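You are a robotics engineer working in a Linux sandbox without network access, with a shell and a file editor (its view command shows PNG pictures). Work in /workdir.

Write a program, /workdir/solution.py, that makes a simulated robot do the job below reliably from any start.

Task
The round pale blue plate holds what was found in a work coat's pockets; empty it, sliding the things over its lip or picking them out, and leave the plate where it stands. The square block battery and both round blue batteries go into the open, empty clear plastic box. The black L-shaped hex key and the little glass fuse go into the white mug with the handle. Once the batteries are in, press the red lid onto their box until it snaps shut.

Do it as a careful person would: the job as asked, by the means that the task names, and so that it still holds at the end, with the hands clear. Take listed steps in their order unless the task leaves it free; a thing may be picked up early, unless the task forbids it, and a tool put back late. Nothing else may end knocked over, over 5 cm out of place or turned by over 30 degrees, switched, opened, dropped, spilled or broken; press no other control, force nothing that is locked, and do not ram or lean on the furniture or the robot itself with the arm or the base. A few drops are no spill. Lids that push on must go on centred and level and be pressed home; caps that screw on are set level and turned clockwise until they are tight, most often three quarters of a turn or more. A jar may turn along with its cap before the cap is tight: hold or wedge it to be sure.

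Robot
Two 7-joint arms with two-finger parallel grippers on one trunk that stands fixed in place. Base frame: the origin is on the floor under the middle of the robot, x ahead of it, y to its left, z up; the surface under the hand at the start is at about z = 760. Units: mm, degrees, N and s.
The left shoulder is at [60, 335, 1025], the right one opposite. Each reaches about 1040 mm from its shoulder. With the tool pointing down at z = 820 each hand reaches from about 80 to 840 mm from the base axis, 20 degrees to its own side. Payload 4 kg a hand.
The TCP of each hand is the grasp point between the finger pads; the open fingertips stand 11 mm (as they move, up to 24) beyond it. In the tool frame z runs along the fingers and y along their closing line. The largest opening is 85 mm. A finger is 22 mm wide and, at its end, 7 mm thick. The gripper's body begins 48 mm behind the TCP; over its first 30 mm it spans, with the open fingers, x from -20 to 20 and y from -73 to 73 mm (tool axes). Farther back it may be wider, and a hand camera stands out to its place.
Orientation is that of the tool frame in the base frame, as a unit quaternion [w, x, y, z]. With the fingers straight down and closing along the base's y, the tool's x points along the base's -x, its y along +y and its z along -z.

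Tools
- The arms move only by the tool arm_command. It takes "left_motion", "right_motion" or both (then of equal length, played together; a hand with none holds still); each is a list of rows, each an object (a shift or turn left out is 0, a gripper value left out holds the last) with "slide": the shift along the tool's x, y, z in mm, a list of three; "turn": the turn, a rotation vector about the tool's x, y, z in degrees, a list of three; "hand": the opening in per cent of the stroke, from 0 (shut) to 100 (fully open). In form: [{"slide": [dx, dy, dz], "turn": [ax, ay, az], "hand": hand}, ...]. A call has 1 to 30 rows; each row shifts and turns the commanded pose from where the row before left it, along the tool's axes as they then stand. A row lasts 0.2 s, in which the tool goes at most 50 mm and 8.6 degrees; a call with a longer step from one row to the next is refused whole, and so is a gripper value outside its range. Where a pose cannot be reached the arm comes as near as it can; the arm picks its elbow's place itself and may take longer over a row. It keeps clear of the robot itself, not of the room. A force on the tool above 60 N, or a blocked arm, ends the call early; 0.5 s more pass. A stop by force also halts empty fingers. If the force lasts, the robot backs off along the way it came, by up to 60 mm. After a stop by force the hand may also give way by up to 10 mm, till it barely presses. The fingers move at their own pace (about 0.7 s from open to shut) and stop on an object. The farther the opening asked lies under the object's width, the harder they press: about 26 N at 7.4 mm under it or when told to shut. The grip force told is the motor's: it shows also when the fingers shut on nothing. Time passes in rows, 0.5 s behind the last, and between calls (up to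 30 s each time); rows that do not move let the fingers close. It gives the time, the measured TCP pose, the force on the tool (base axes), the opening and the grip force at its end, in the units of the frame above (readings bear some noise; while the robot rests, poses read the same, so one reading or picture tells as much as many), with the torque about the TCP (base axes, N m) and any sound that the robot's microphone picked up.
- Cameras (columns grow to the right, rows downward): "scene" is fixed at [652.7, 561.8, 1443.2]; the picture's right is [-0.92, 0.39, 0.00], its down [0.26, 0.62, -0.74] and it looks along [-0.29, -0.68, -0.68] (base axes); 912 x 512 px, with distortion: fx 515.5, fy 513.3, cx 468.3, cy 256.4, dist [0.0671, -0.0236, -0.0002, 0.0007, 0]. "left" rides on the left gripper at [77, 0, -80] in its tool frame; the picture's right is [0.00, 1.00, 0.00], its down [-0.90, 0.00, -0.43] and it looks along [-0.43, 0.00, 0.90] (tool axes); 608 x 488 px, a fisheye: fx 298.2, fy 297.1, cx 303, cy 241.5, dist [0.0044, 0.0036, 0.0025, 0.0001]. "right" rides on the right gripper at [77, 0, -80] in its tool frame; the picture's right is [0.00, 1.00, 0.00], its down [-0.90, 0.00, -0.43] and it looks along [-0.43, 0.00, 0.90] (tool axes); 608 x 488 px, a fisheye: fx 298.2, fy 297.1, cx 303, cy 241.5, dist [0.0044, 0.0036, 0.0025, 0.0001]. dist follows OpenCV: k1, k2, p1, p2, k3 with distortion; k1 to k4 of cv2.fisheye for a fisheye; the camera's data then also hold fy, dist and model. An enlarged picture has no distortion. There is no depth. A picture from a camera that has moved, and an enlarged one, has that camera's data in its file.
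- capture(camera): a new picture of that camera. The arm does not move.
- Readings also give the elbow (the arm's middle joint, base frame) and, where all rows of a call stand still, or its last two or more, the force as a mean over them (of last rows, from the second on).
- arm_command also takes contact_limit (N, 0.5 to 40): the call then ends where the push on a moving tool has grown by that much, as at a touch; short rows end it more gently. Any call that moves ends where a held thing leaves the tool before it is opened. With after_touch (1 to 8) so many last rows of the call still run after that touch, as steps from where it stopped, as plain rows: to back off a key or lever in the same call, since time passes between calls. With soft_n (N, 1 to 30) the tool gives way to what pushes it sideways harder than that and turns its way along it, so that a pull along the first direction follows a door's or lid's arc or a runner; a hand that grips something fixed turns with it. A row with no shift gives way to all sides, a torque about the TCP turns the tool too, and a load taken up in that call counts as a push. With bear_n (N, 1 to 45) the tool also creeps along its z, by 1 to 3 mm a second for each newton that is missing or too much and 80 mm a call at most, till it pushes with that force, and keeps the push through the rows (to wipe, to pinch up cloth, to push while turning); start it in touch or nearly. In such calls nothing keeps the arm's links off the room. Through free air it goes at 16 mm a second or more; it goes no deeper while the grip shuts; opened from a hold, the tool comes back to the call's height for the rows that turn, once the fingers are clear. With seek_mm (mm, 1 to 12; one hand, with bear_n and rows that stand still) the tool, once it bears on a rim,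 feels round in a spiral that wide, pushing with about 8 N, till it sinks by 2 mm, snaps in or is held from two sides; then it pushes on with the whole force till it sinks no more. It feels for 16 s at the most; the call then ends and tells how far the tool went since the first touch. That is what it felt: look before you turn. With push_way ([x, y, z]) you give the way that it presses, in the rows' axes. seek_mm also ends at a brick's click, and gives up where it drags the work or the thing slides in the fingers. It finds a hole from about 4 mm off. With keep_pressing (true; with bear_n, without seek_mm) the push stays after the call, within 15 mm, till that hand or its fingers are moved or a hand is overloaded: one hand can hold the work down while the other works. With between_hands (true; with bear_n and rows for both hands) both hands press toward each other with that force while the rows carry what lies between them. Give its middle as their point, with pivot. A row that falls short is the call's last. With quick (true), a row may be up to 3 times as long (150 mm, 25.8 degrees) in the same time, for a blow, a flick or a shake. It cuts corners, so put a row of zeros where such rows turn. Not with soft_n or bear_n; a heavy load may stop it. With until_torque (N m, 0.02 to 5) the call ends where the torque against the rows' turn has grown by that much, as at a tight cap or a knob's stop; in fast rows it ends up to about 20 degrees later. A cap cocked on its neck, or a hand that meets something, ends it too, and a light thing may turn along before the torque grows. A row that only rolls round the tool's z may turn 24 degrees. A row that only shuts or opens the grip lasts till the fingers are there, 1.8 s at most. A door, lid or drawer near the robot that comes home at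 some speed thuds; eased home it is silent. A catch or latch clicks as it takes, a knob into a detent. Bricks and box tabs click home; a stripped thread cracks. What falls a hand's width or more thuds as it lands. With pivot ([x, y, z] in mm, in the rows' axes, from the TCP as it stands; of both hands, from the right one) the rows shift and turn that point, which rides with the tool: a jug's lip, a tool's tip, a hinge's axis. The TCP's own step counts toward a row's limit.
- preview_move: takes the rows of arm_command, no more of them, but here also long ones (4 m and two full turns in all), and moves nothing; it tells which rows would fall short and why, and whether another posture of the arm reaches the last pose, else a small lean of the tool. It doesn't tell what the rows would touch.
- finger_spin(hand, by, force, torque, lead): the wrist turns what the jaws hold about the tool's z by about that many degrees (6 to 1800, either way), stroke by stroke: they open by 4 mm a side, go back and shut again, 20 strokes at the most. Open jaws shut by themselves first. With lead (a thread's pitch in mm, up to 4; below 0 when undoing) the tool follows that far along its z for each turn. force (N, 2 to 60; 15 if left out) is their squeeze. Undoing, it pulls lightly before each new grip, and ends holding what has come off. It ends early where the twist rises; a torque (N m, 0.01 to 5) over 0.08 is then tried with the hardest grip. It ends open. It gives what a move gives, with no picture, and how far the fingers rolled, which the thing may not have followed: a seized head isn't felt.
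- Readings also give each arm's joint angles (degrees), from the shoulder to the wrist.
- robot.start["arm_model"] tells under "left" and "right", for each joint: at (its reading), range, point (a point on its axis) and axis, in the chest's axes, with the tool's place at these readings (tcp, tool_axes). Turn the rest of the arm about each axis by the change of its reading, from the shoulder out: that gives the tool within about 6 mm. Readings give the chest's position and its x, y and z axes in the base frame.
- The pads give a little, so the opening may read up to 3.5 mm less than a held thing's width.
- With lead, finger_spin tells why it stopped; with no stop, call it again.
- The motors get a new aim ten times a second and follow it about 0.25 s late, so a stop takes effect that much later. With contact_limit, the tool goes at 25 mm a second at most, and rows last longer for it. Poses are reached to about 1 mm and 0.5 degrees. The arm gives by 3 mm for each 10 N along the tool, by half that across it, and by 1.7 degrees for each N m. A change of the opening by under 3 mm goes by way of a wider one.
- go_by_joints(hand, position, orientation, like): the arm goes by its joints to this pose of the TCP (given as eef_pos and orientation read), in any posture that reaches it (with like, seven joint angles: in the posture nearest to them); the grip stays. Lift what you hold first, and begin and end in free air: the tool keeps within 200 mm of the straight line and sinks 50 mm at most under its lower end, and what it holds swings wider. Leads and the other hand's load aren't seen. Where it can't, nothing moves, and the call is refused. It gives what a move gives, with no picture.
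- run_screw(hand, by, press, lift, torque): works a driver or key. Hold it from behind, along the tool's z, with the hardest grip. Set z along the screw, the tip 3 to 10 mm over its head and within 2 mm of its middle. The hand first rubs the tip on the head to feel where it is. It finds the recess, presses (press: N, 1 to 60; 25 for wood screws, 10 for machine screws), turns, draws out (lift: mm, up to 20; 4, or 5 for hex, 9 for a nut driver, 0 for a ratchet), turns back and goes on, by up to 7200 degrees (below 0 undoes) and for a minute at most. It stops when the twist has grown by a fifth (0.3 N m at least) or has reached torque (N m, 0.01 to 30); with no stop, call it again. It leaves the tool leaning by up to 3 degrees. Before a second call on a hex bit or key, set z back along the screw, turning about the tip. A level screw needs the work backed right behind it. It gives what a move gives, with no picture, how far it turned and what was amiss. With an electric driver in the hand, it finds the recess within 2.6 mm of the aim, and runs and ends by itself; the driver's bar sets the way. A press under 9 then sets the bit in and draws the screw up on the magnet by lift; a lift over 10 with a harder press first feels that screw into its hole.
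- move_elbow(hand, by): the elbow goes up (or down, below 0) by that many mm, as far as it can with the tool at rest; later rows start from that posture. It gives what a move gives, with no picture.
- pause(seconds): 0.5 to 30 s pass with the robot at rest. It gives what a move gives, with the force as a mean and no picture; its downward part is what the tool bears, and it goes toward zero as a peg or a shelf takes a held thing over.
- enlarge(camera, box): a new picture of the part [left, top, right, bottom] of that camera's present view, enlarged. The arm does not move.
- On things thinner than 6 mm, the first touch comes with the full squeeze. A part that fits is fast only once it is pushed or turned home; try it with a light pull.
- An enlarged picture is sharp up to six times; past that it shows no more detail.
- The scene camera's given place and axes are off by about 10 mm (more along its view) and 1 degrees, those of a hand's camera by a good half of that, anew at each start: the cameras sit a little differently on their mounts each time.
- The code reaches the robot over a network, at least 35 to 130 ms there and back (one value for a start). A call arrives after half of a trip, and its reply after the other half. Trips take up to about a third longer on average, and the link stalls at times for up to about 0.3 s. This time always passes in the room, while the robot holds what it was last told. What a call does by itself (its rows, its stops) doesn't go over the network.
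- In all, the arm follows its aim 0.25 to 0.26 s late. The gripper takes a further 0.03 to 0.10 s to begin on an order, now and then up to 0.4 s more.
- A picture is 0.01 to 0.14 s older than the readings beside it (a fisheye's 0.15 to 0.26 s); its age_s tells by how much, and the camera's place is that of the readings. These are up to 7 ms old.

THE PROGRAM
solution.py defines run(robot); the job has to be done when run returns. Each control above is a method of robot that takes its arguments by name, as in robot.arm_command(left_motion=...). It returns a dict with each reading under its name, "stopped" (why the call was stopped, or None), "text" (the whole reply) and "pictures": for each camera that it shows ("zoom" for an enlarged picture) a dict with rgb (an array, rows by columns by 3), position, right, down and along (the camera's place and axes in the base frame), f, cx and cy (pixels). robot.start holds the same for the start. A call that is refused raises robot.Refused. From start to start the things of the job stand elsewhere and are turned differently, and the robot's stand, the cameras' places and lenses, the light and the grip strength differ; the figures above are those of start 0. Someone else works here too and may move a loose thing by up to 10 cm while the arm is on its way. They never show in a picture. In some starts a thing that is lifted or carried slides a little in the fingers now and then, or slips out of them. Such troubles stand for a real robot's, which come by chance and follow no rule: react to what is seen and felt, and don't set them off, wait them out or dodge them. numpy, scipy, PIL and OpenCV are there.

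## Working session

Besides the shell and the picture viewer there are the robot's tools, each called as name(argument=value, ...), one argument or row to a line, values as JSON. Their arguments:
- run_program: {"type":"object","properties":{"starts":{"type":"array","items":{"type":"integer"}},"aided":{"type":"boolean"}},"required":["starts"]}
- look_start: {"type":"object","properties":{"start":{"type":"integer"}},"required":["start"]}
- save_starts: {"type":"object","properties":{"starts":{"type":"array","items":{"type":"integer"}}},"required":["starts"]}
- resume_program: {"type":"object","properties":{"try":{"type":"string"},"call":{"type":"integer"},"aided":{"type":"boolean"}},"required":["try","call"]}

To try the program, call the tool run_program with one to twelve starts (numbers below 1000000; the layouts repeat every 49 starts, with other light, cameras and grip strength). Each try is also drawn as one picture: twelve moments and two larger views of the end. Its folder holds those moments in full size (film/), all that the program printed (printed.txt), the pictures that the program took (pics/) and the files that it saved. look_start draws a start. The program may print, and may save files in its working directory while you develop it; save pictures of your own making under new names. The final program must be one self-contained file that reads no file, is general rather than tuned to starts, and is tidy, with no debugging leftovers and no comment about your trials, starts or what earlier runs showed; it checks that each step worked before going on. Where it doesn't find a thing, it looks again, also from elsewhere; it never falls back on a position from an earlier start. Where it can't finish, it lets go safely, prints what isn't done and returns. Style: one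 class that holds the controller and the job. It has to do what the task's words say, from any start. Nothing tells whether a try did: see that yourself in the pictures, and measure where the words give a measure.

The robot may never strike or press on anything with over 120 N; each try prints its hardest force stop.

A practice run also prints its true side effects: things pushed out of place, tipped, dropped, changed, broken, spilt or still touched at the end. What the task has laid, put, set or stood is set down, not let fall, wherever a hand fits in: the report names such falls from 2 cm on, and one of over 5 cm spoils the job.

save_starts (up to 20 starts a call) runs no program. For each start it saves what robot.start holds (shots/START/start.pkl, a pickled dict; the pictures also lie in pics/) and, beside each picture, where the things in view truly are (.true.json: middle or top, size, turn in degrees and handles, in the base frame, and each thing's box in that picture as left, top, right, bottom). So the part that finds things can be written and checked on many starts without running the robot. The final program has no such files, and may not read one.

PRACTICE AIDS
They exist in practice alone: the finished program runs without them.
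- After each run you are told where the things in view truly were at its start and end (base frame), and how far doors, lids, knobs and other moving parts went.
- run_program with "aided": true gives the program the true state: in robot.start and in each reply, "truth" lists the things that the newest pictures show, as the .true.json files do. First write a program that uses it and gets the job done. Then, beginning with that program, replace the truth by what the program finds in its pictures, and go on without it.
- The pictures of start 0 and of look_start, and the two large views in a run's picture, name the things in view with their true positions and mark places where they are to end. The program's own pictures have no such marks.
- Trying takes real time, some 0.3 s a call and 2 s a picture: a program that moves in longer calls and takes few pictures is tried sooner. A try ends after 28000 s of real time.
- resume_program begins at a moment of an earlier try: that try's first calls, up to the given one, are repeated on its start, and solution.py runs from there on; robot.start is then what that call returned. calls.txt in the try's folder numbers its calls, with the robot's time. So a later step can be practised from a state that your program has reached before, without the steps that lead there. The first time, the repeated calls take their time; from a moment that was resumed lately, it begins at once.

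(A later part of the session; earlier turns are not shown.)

View /tmp/v/ends_a.png

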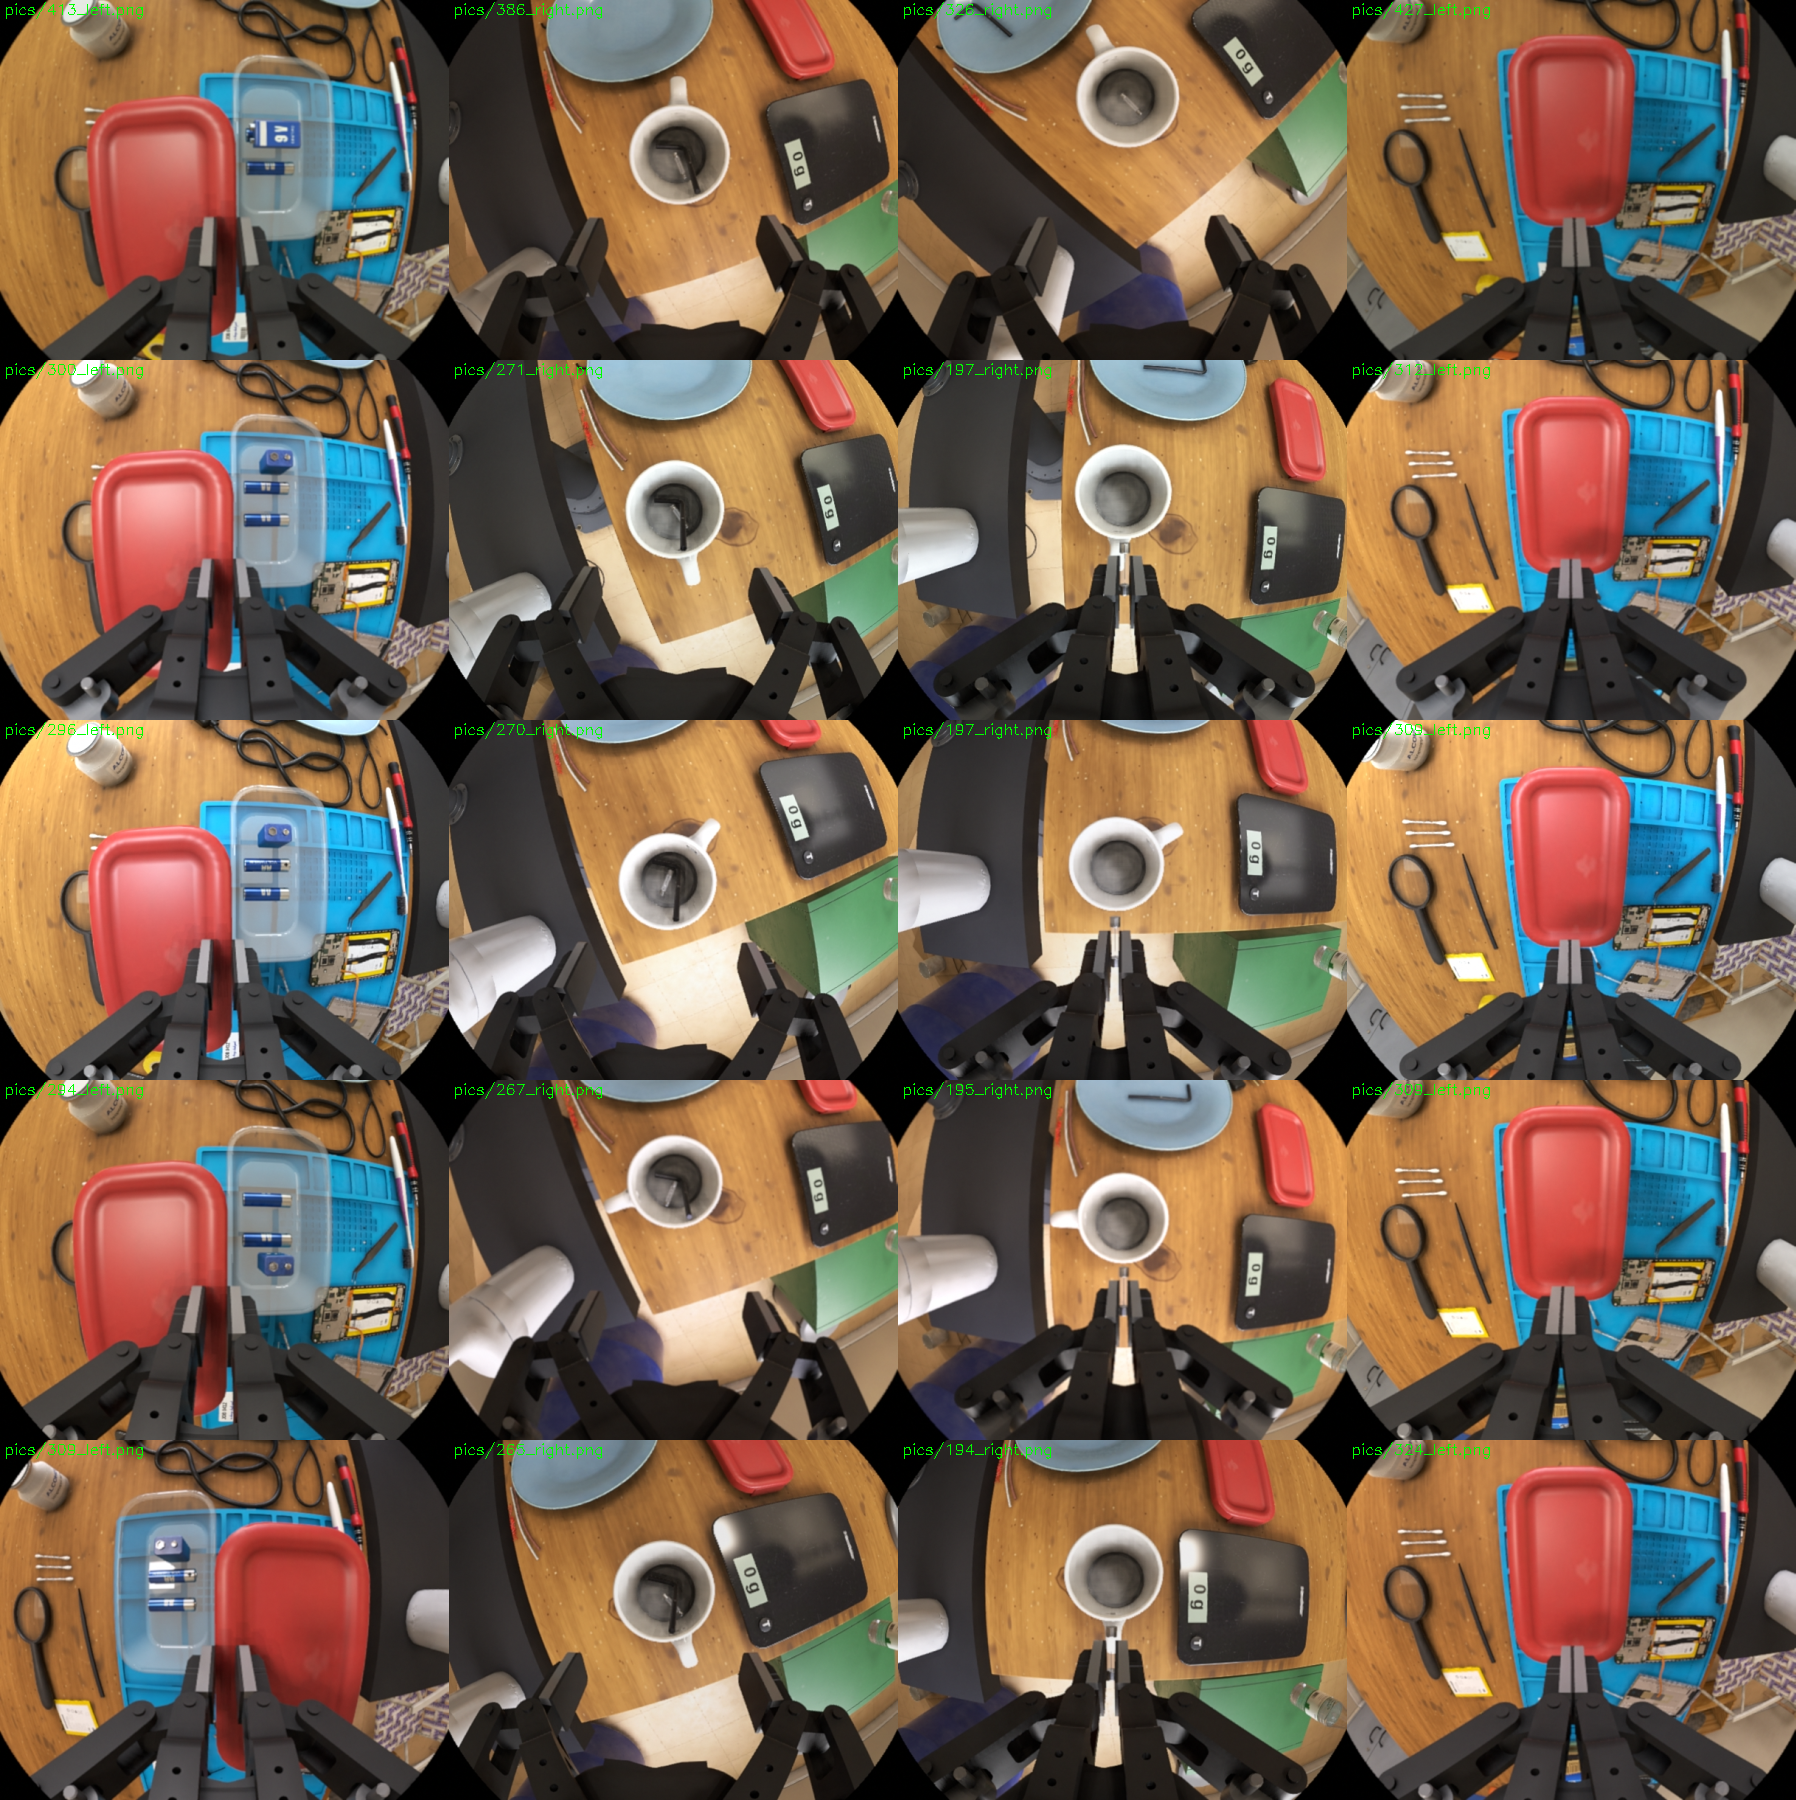

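View /tmp/v/ends_b.png

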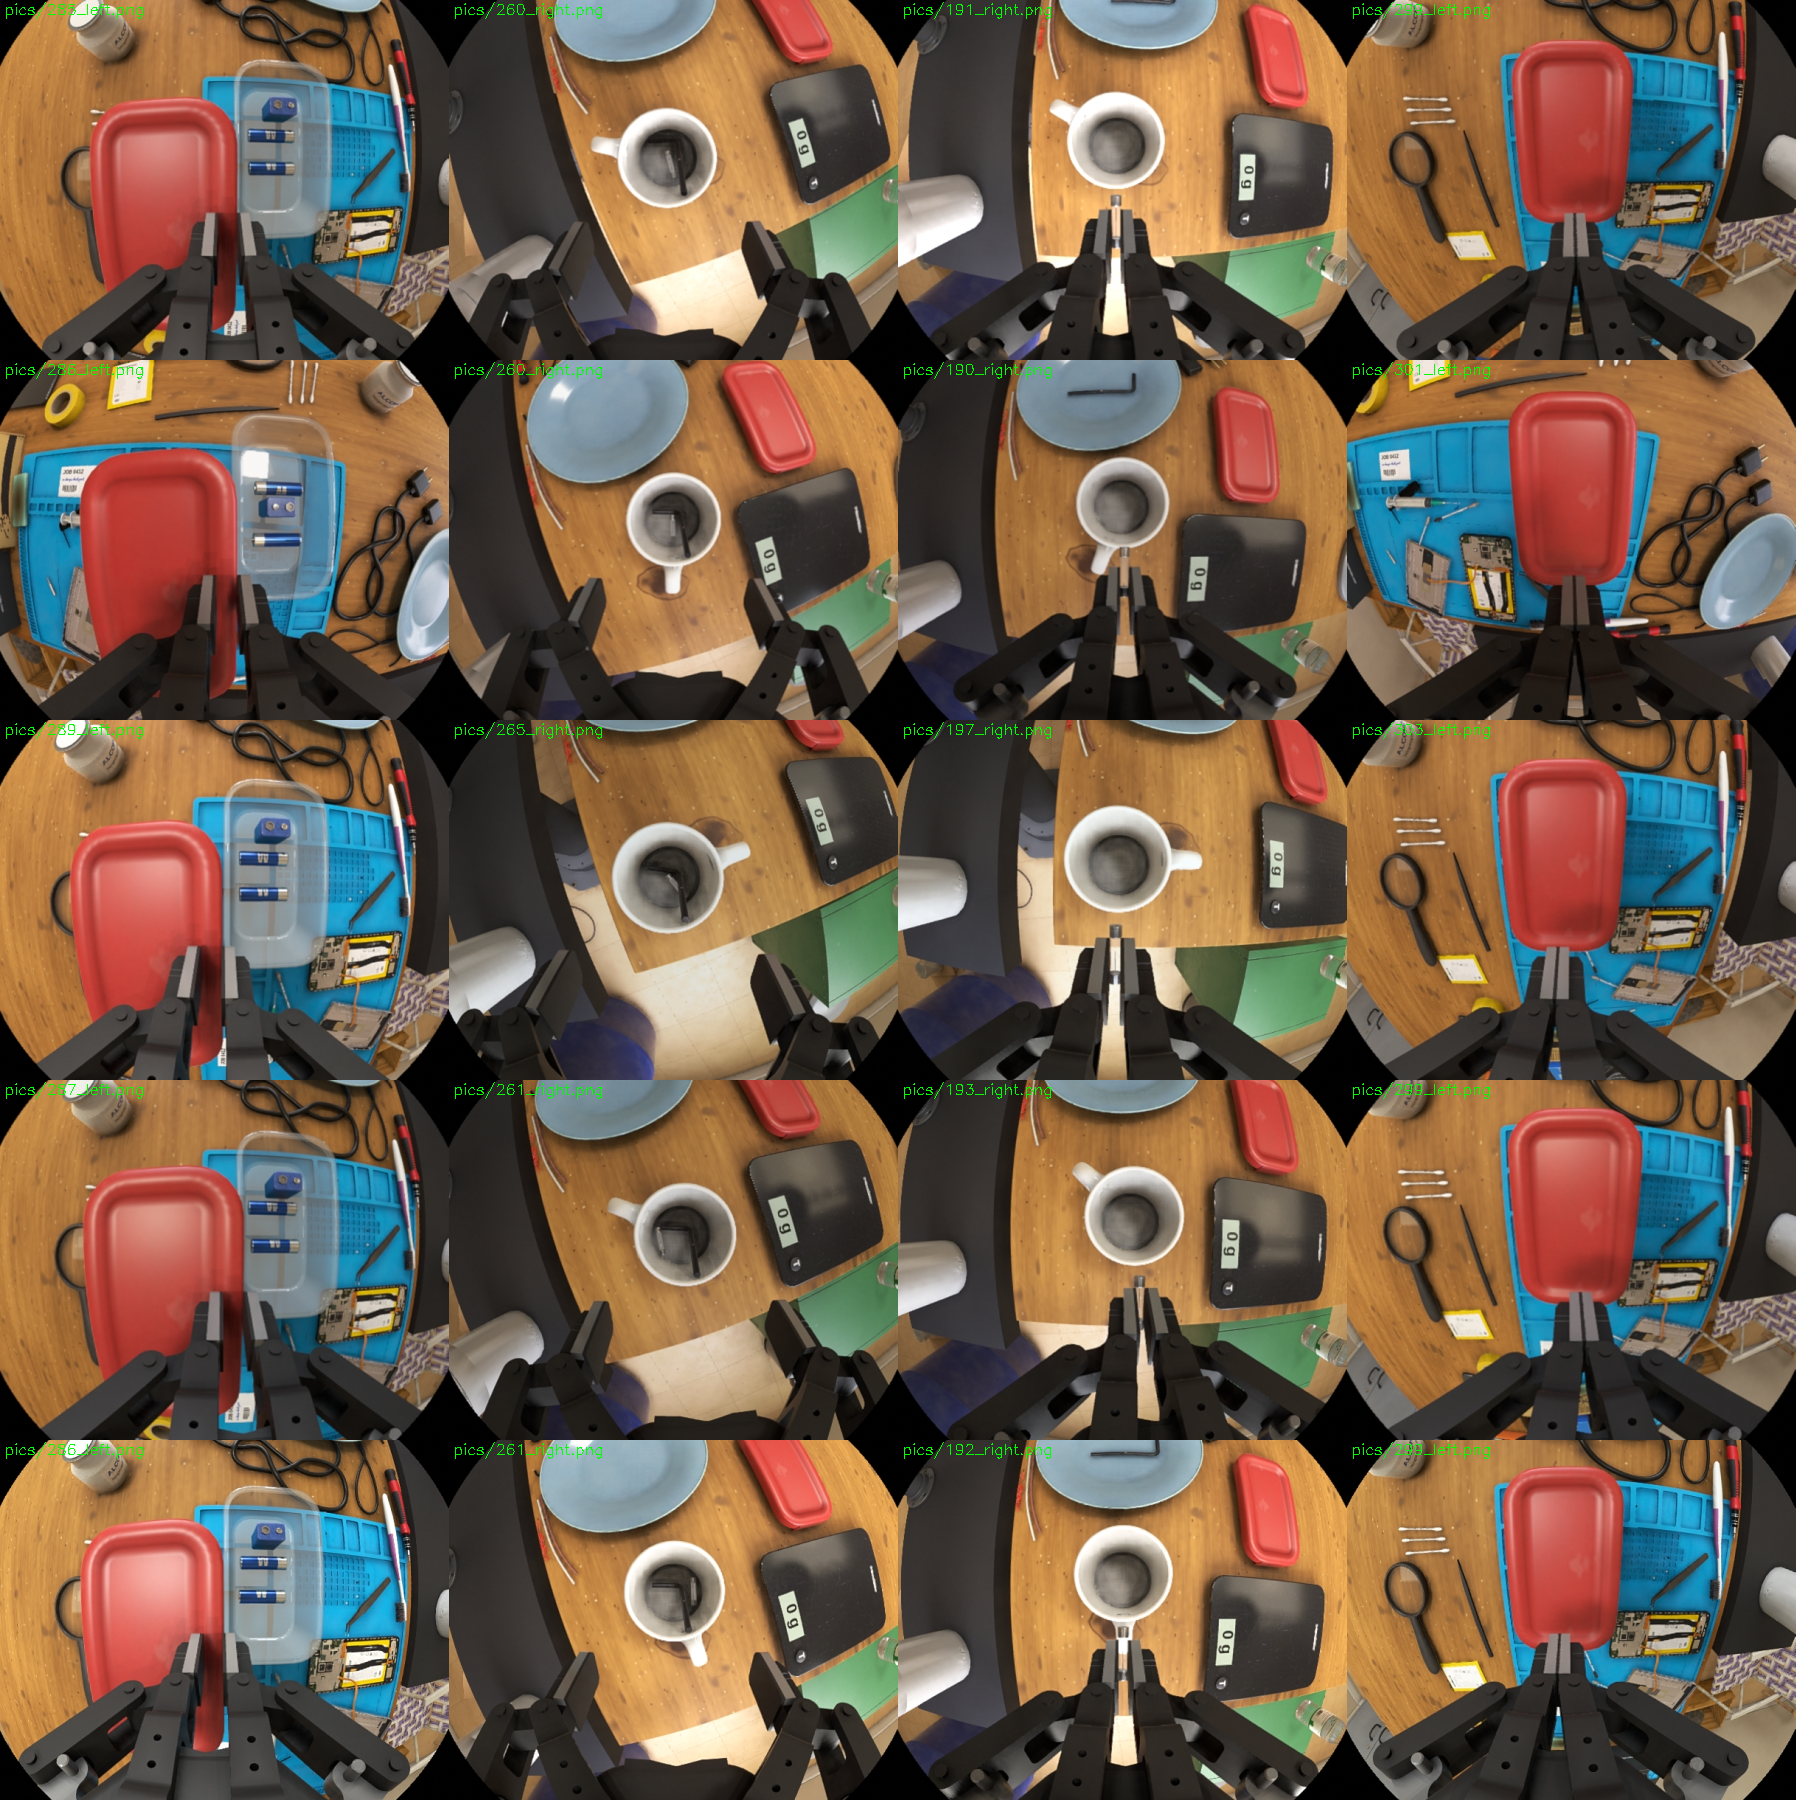

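View /tmp/v/final.png

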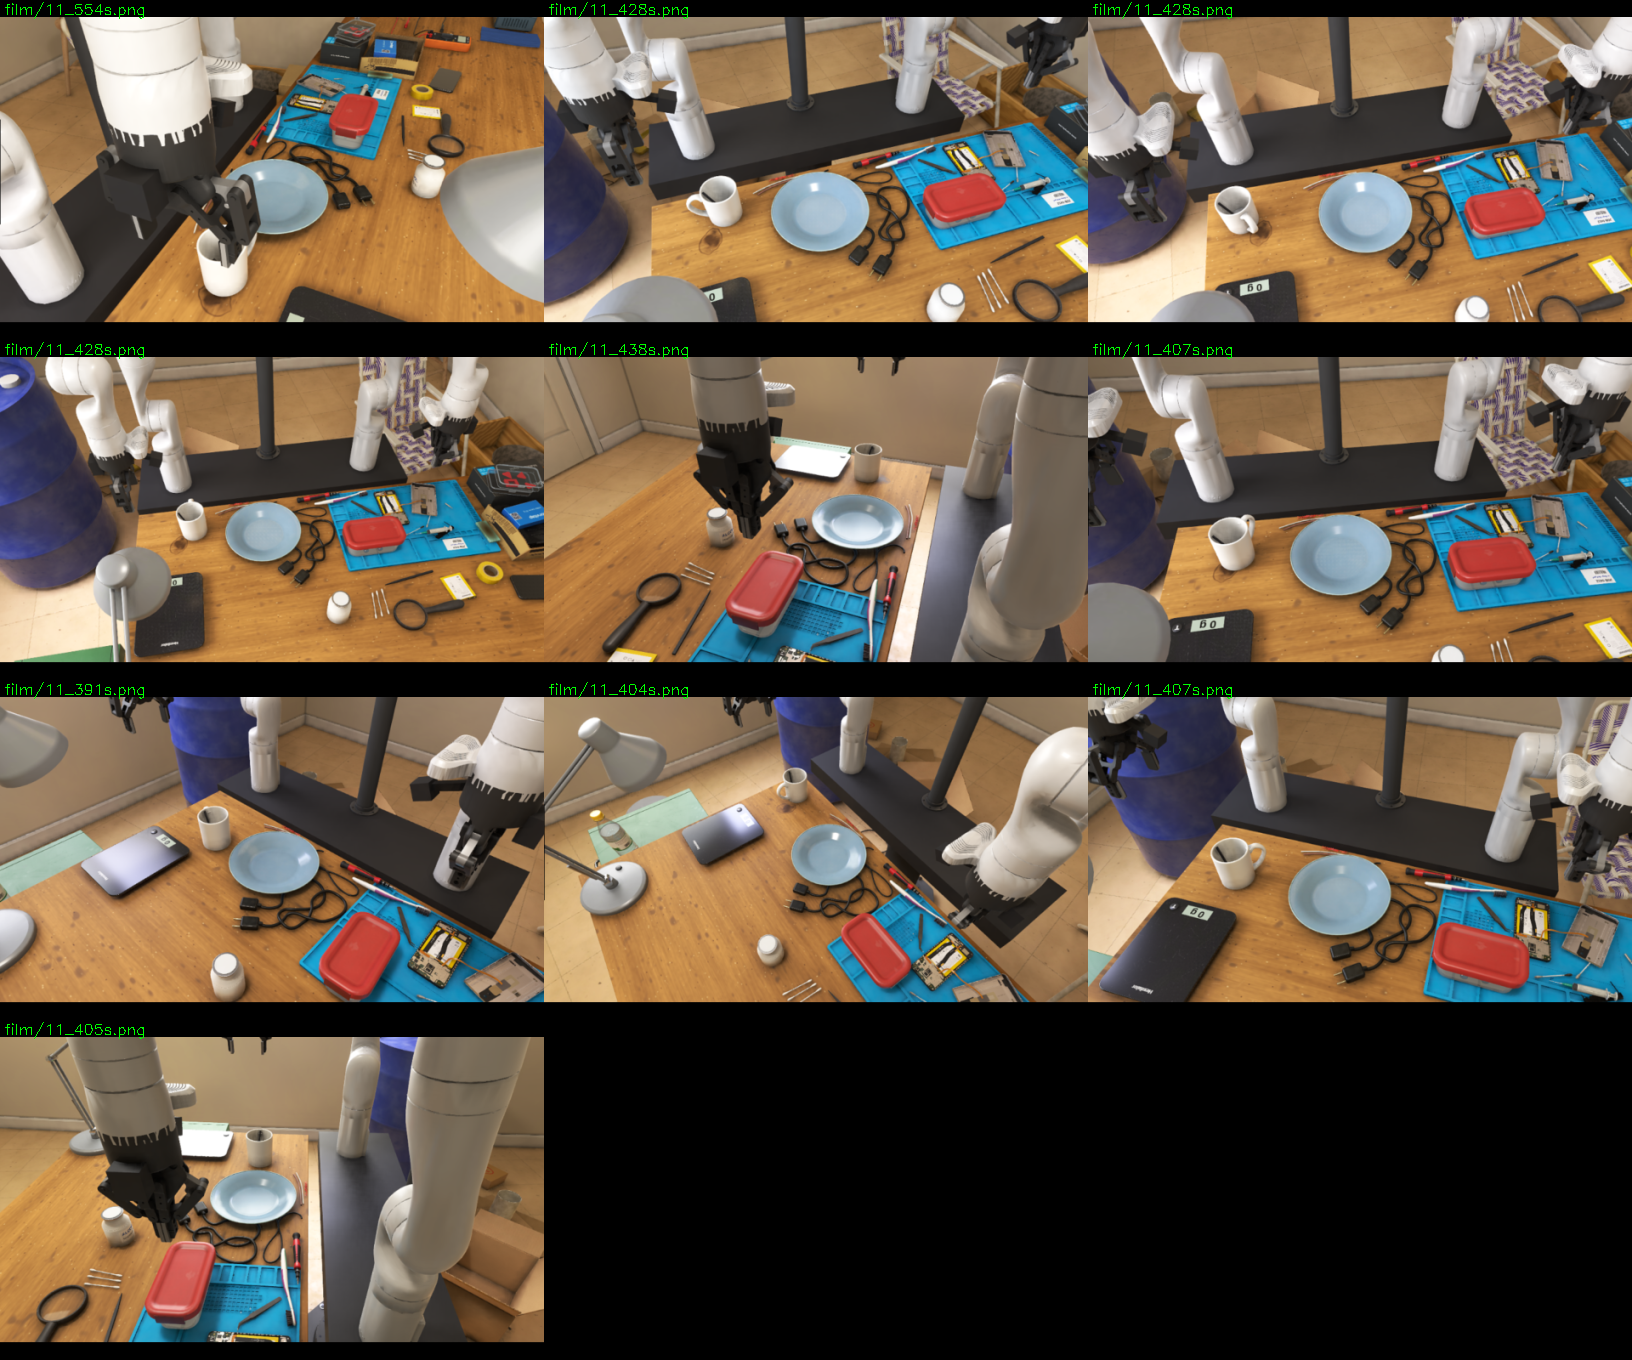

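```bash
cd /workdir; for d in runs/052_start*; do cmp -s solution.py $d/solution.py && echo -n "same " || echo -n "DIFF "; done; echo; grep -n "^MUG\|^TABLE\|^TIP" solution.py; python3 -m py_compile solution.py && echo compiles
```

```text
same same same same same same same same same same 
14:TABLE = 760.0
19:TIP = 24.0                      # from the TCP to the ends of nearly shut fingers
30:MUG = SimpleNamespace(radius=39.8, rim=95.0, floor=7.0, handle=70.0)
compiles
```

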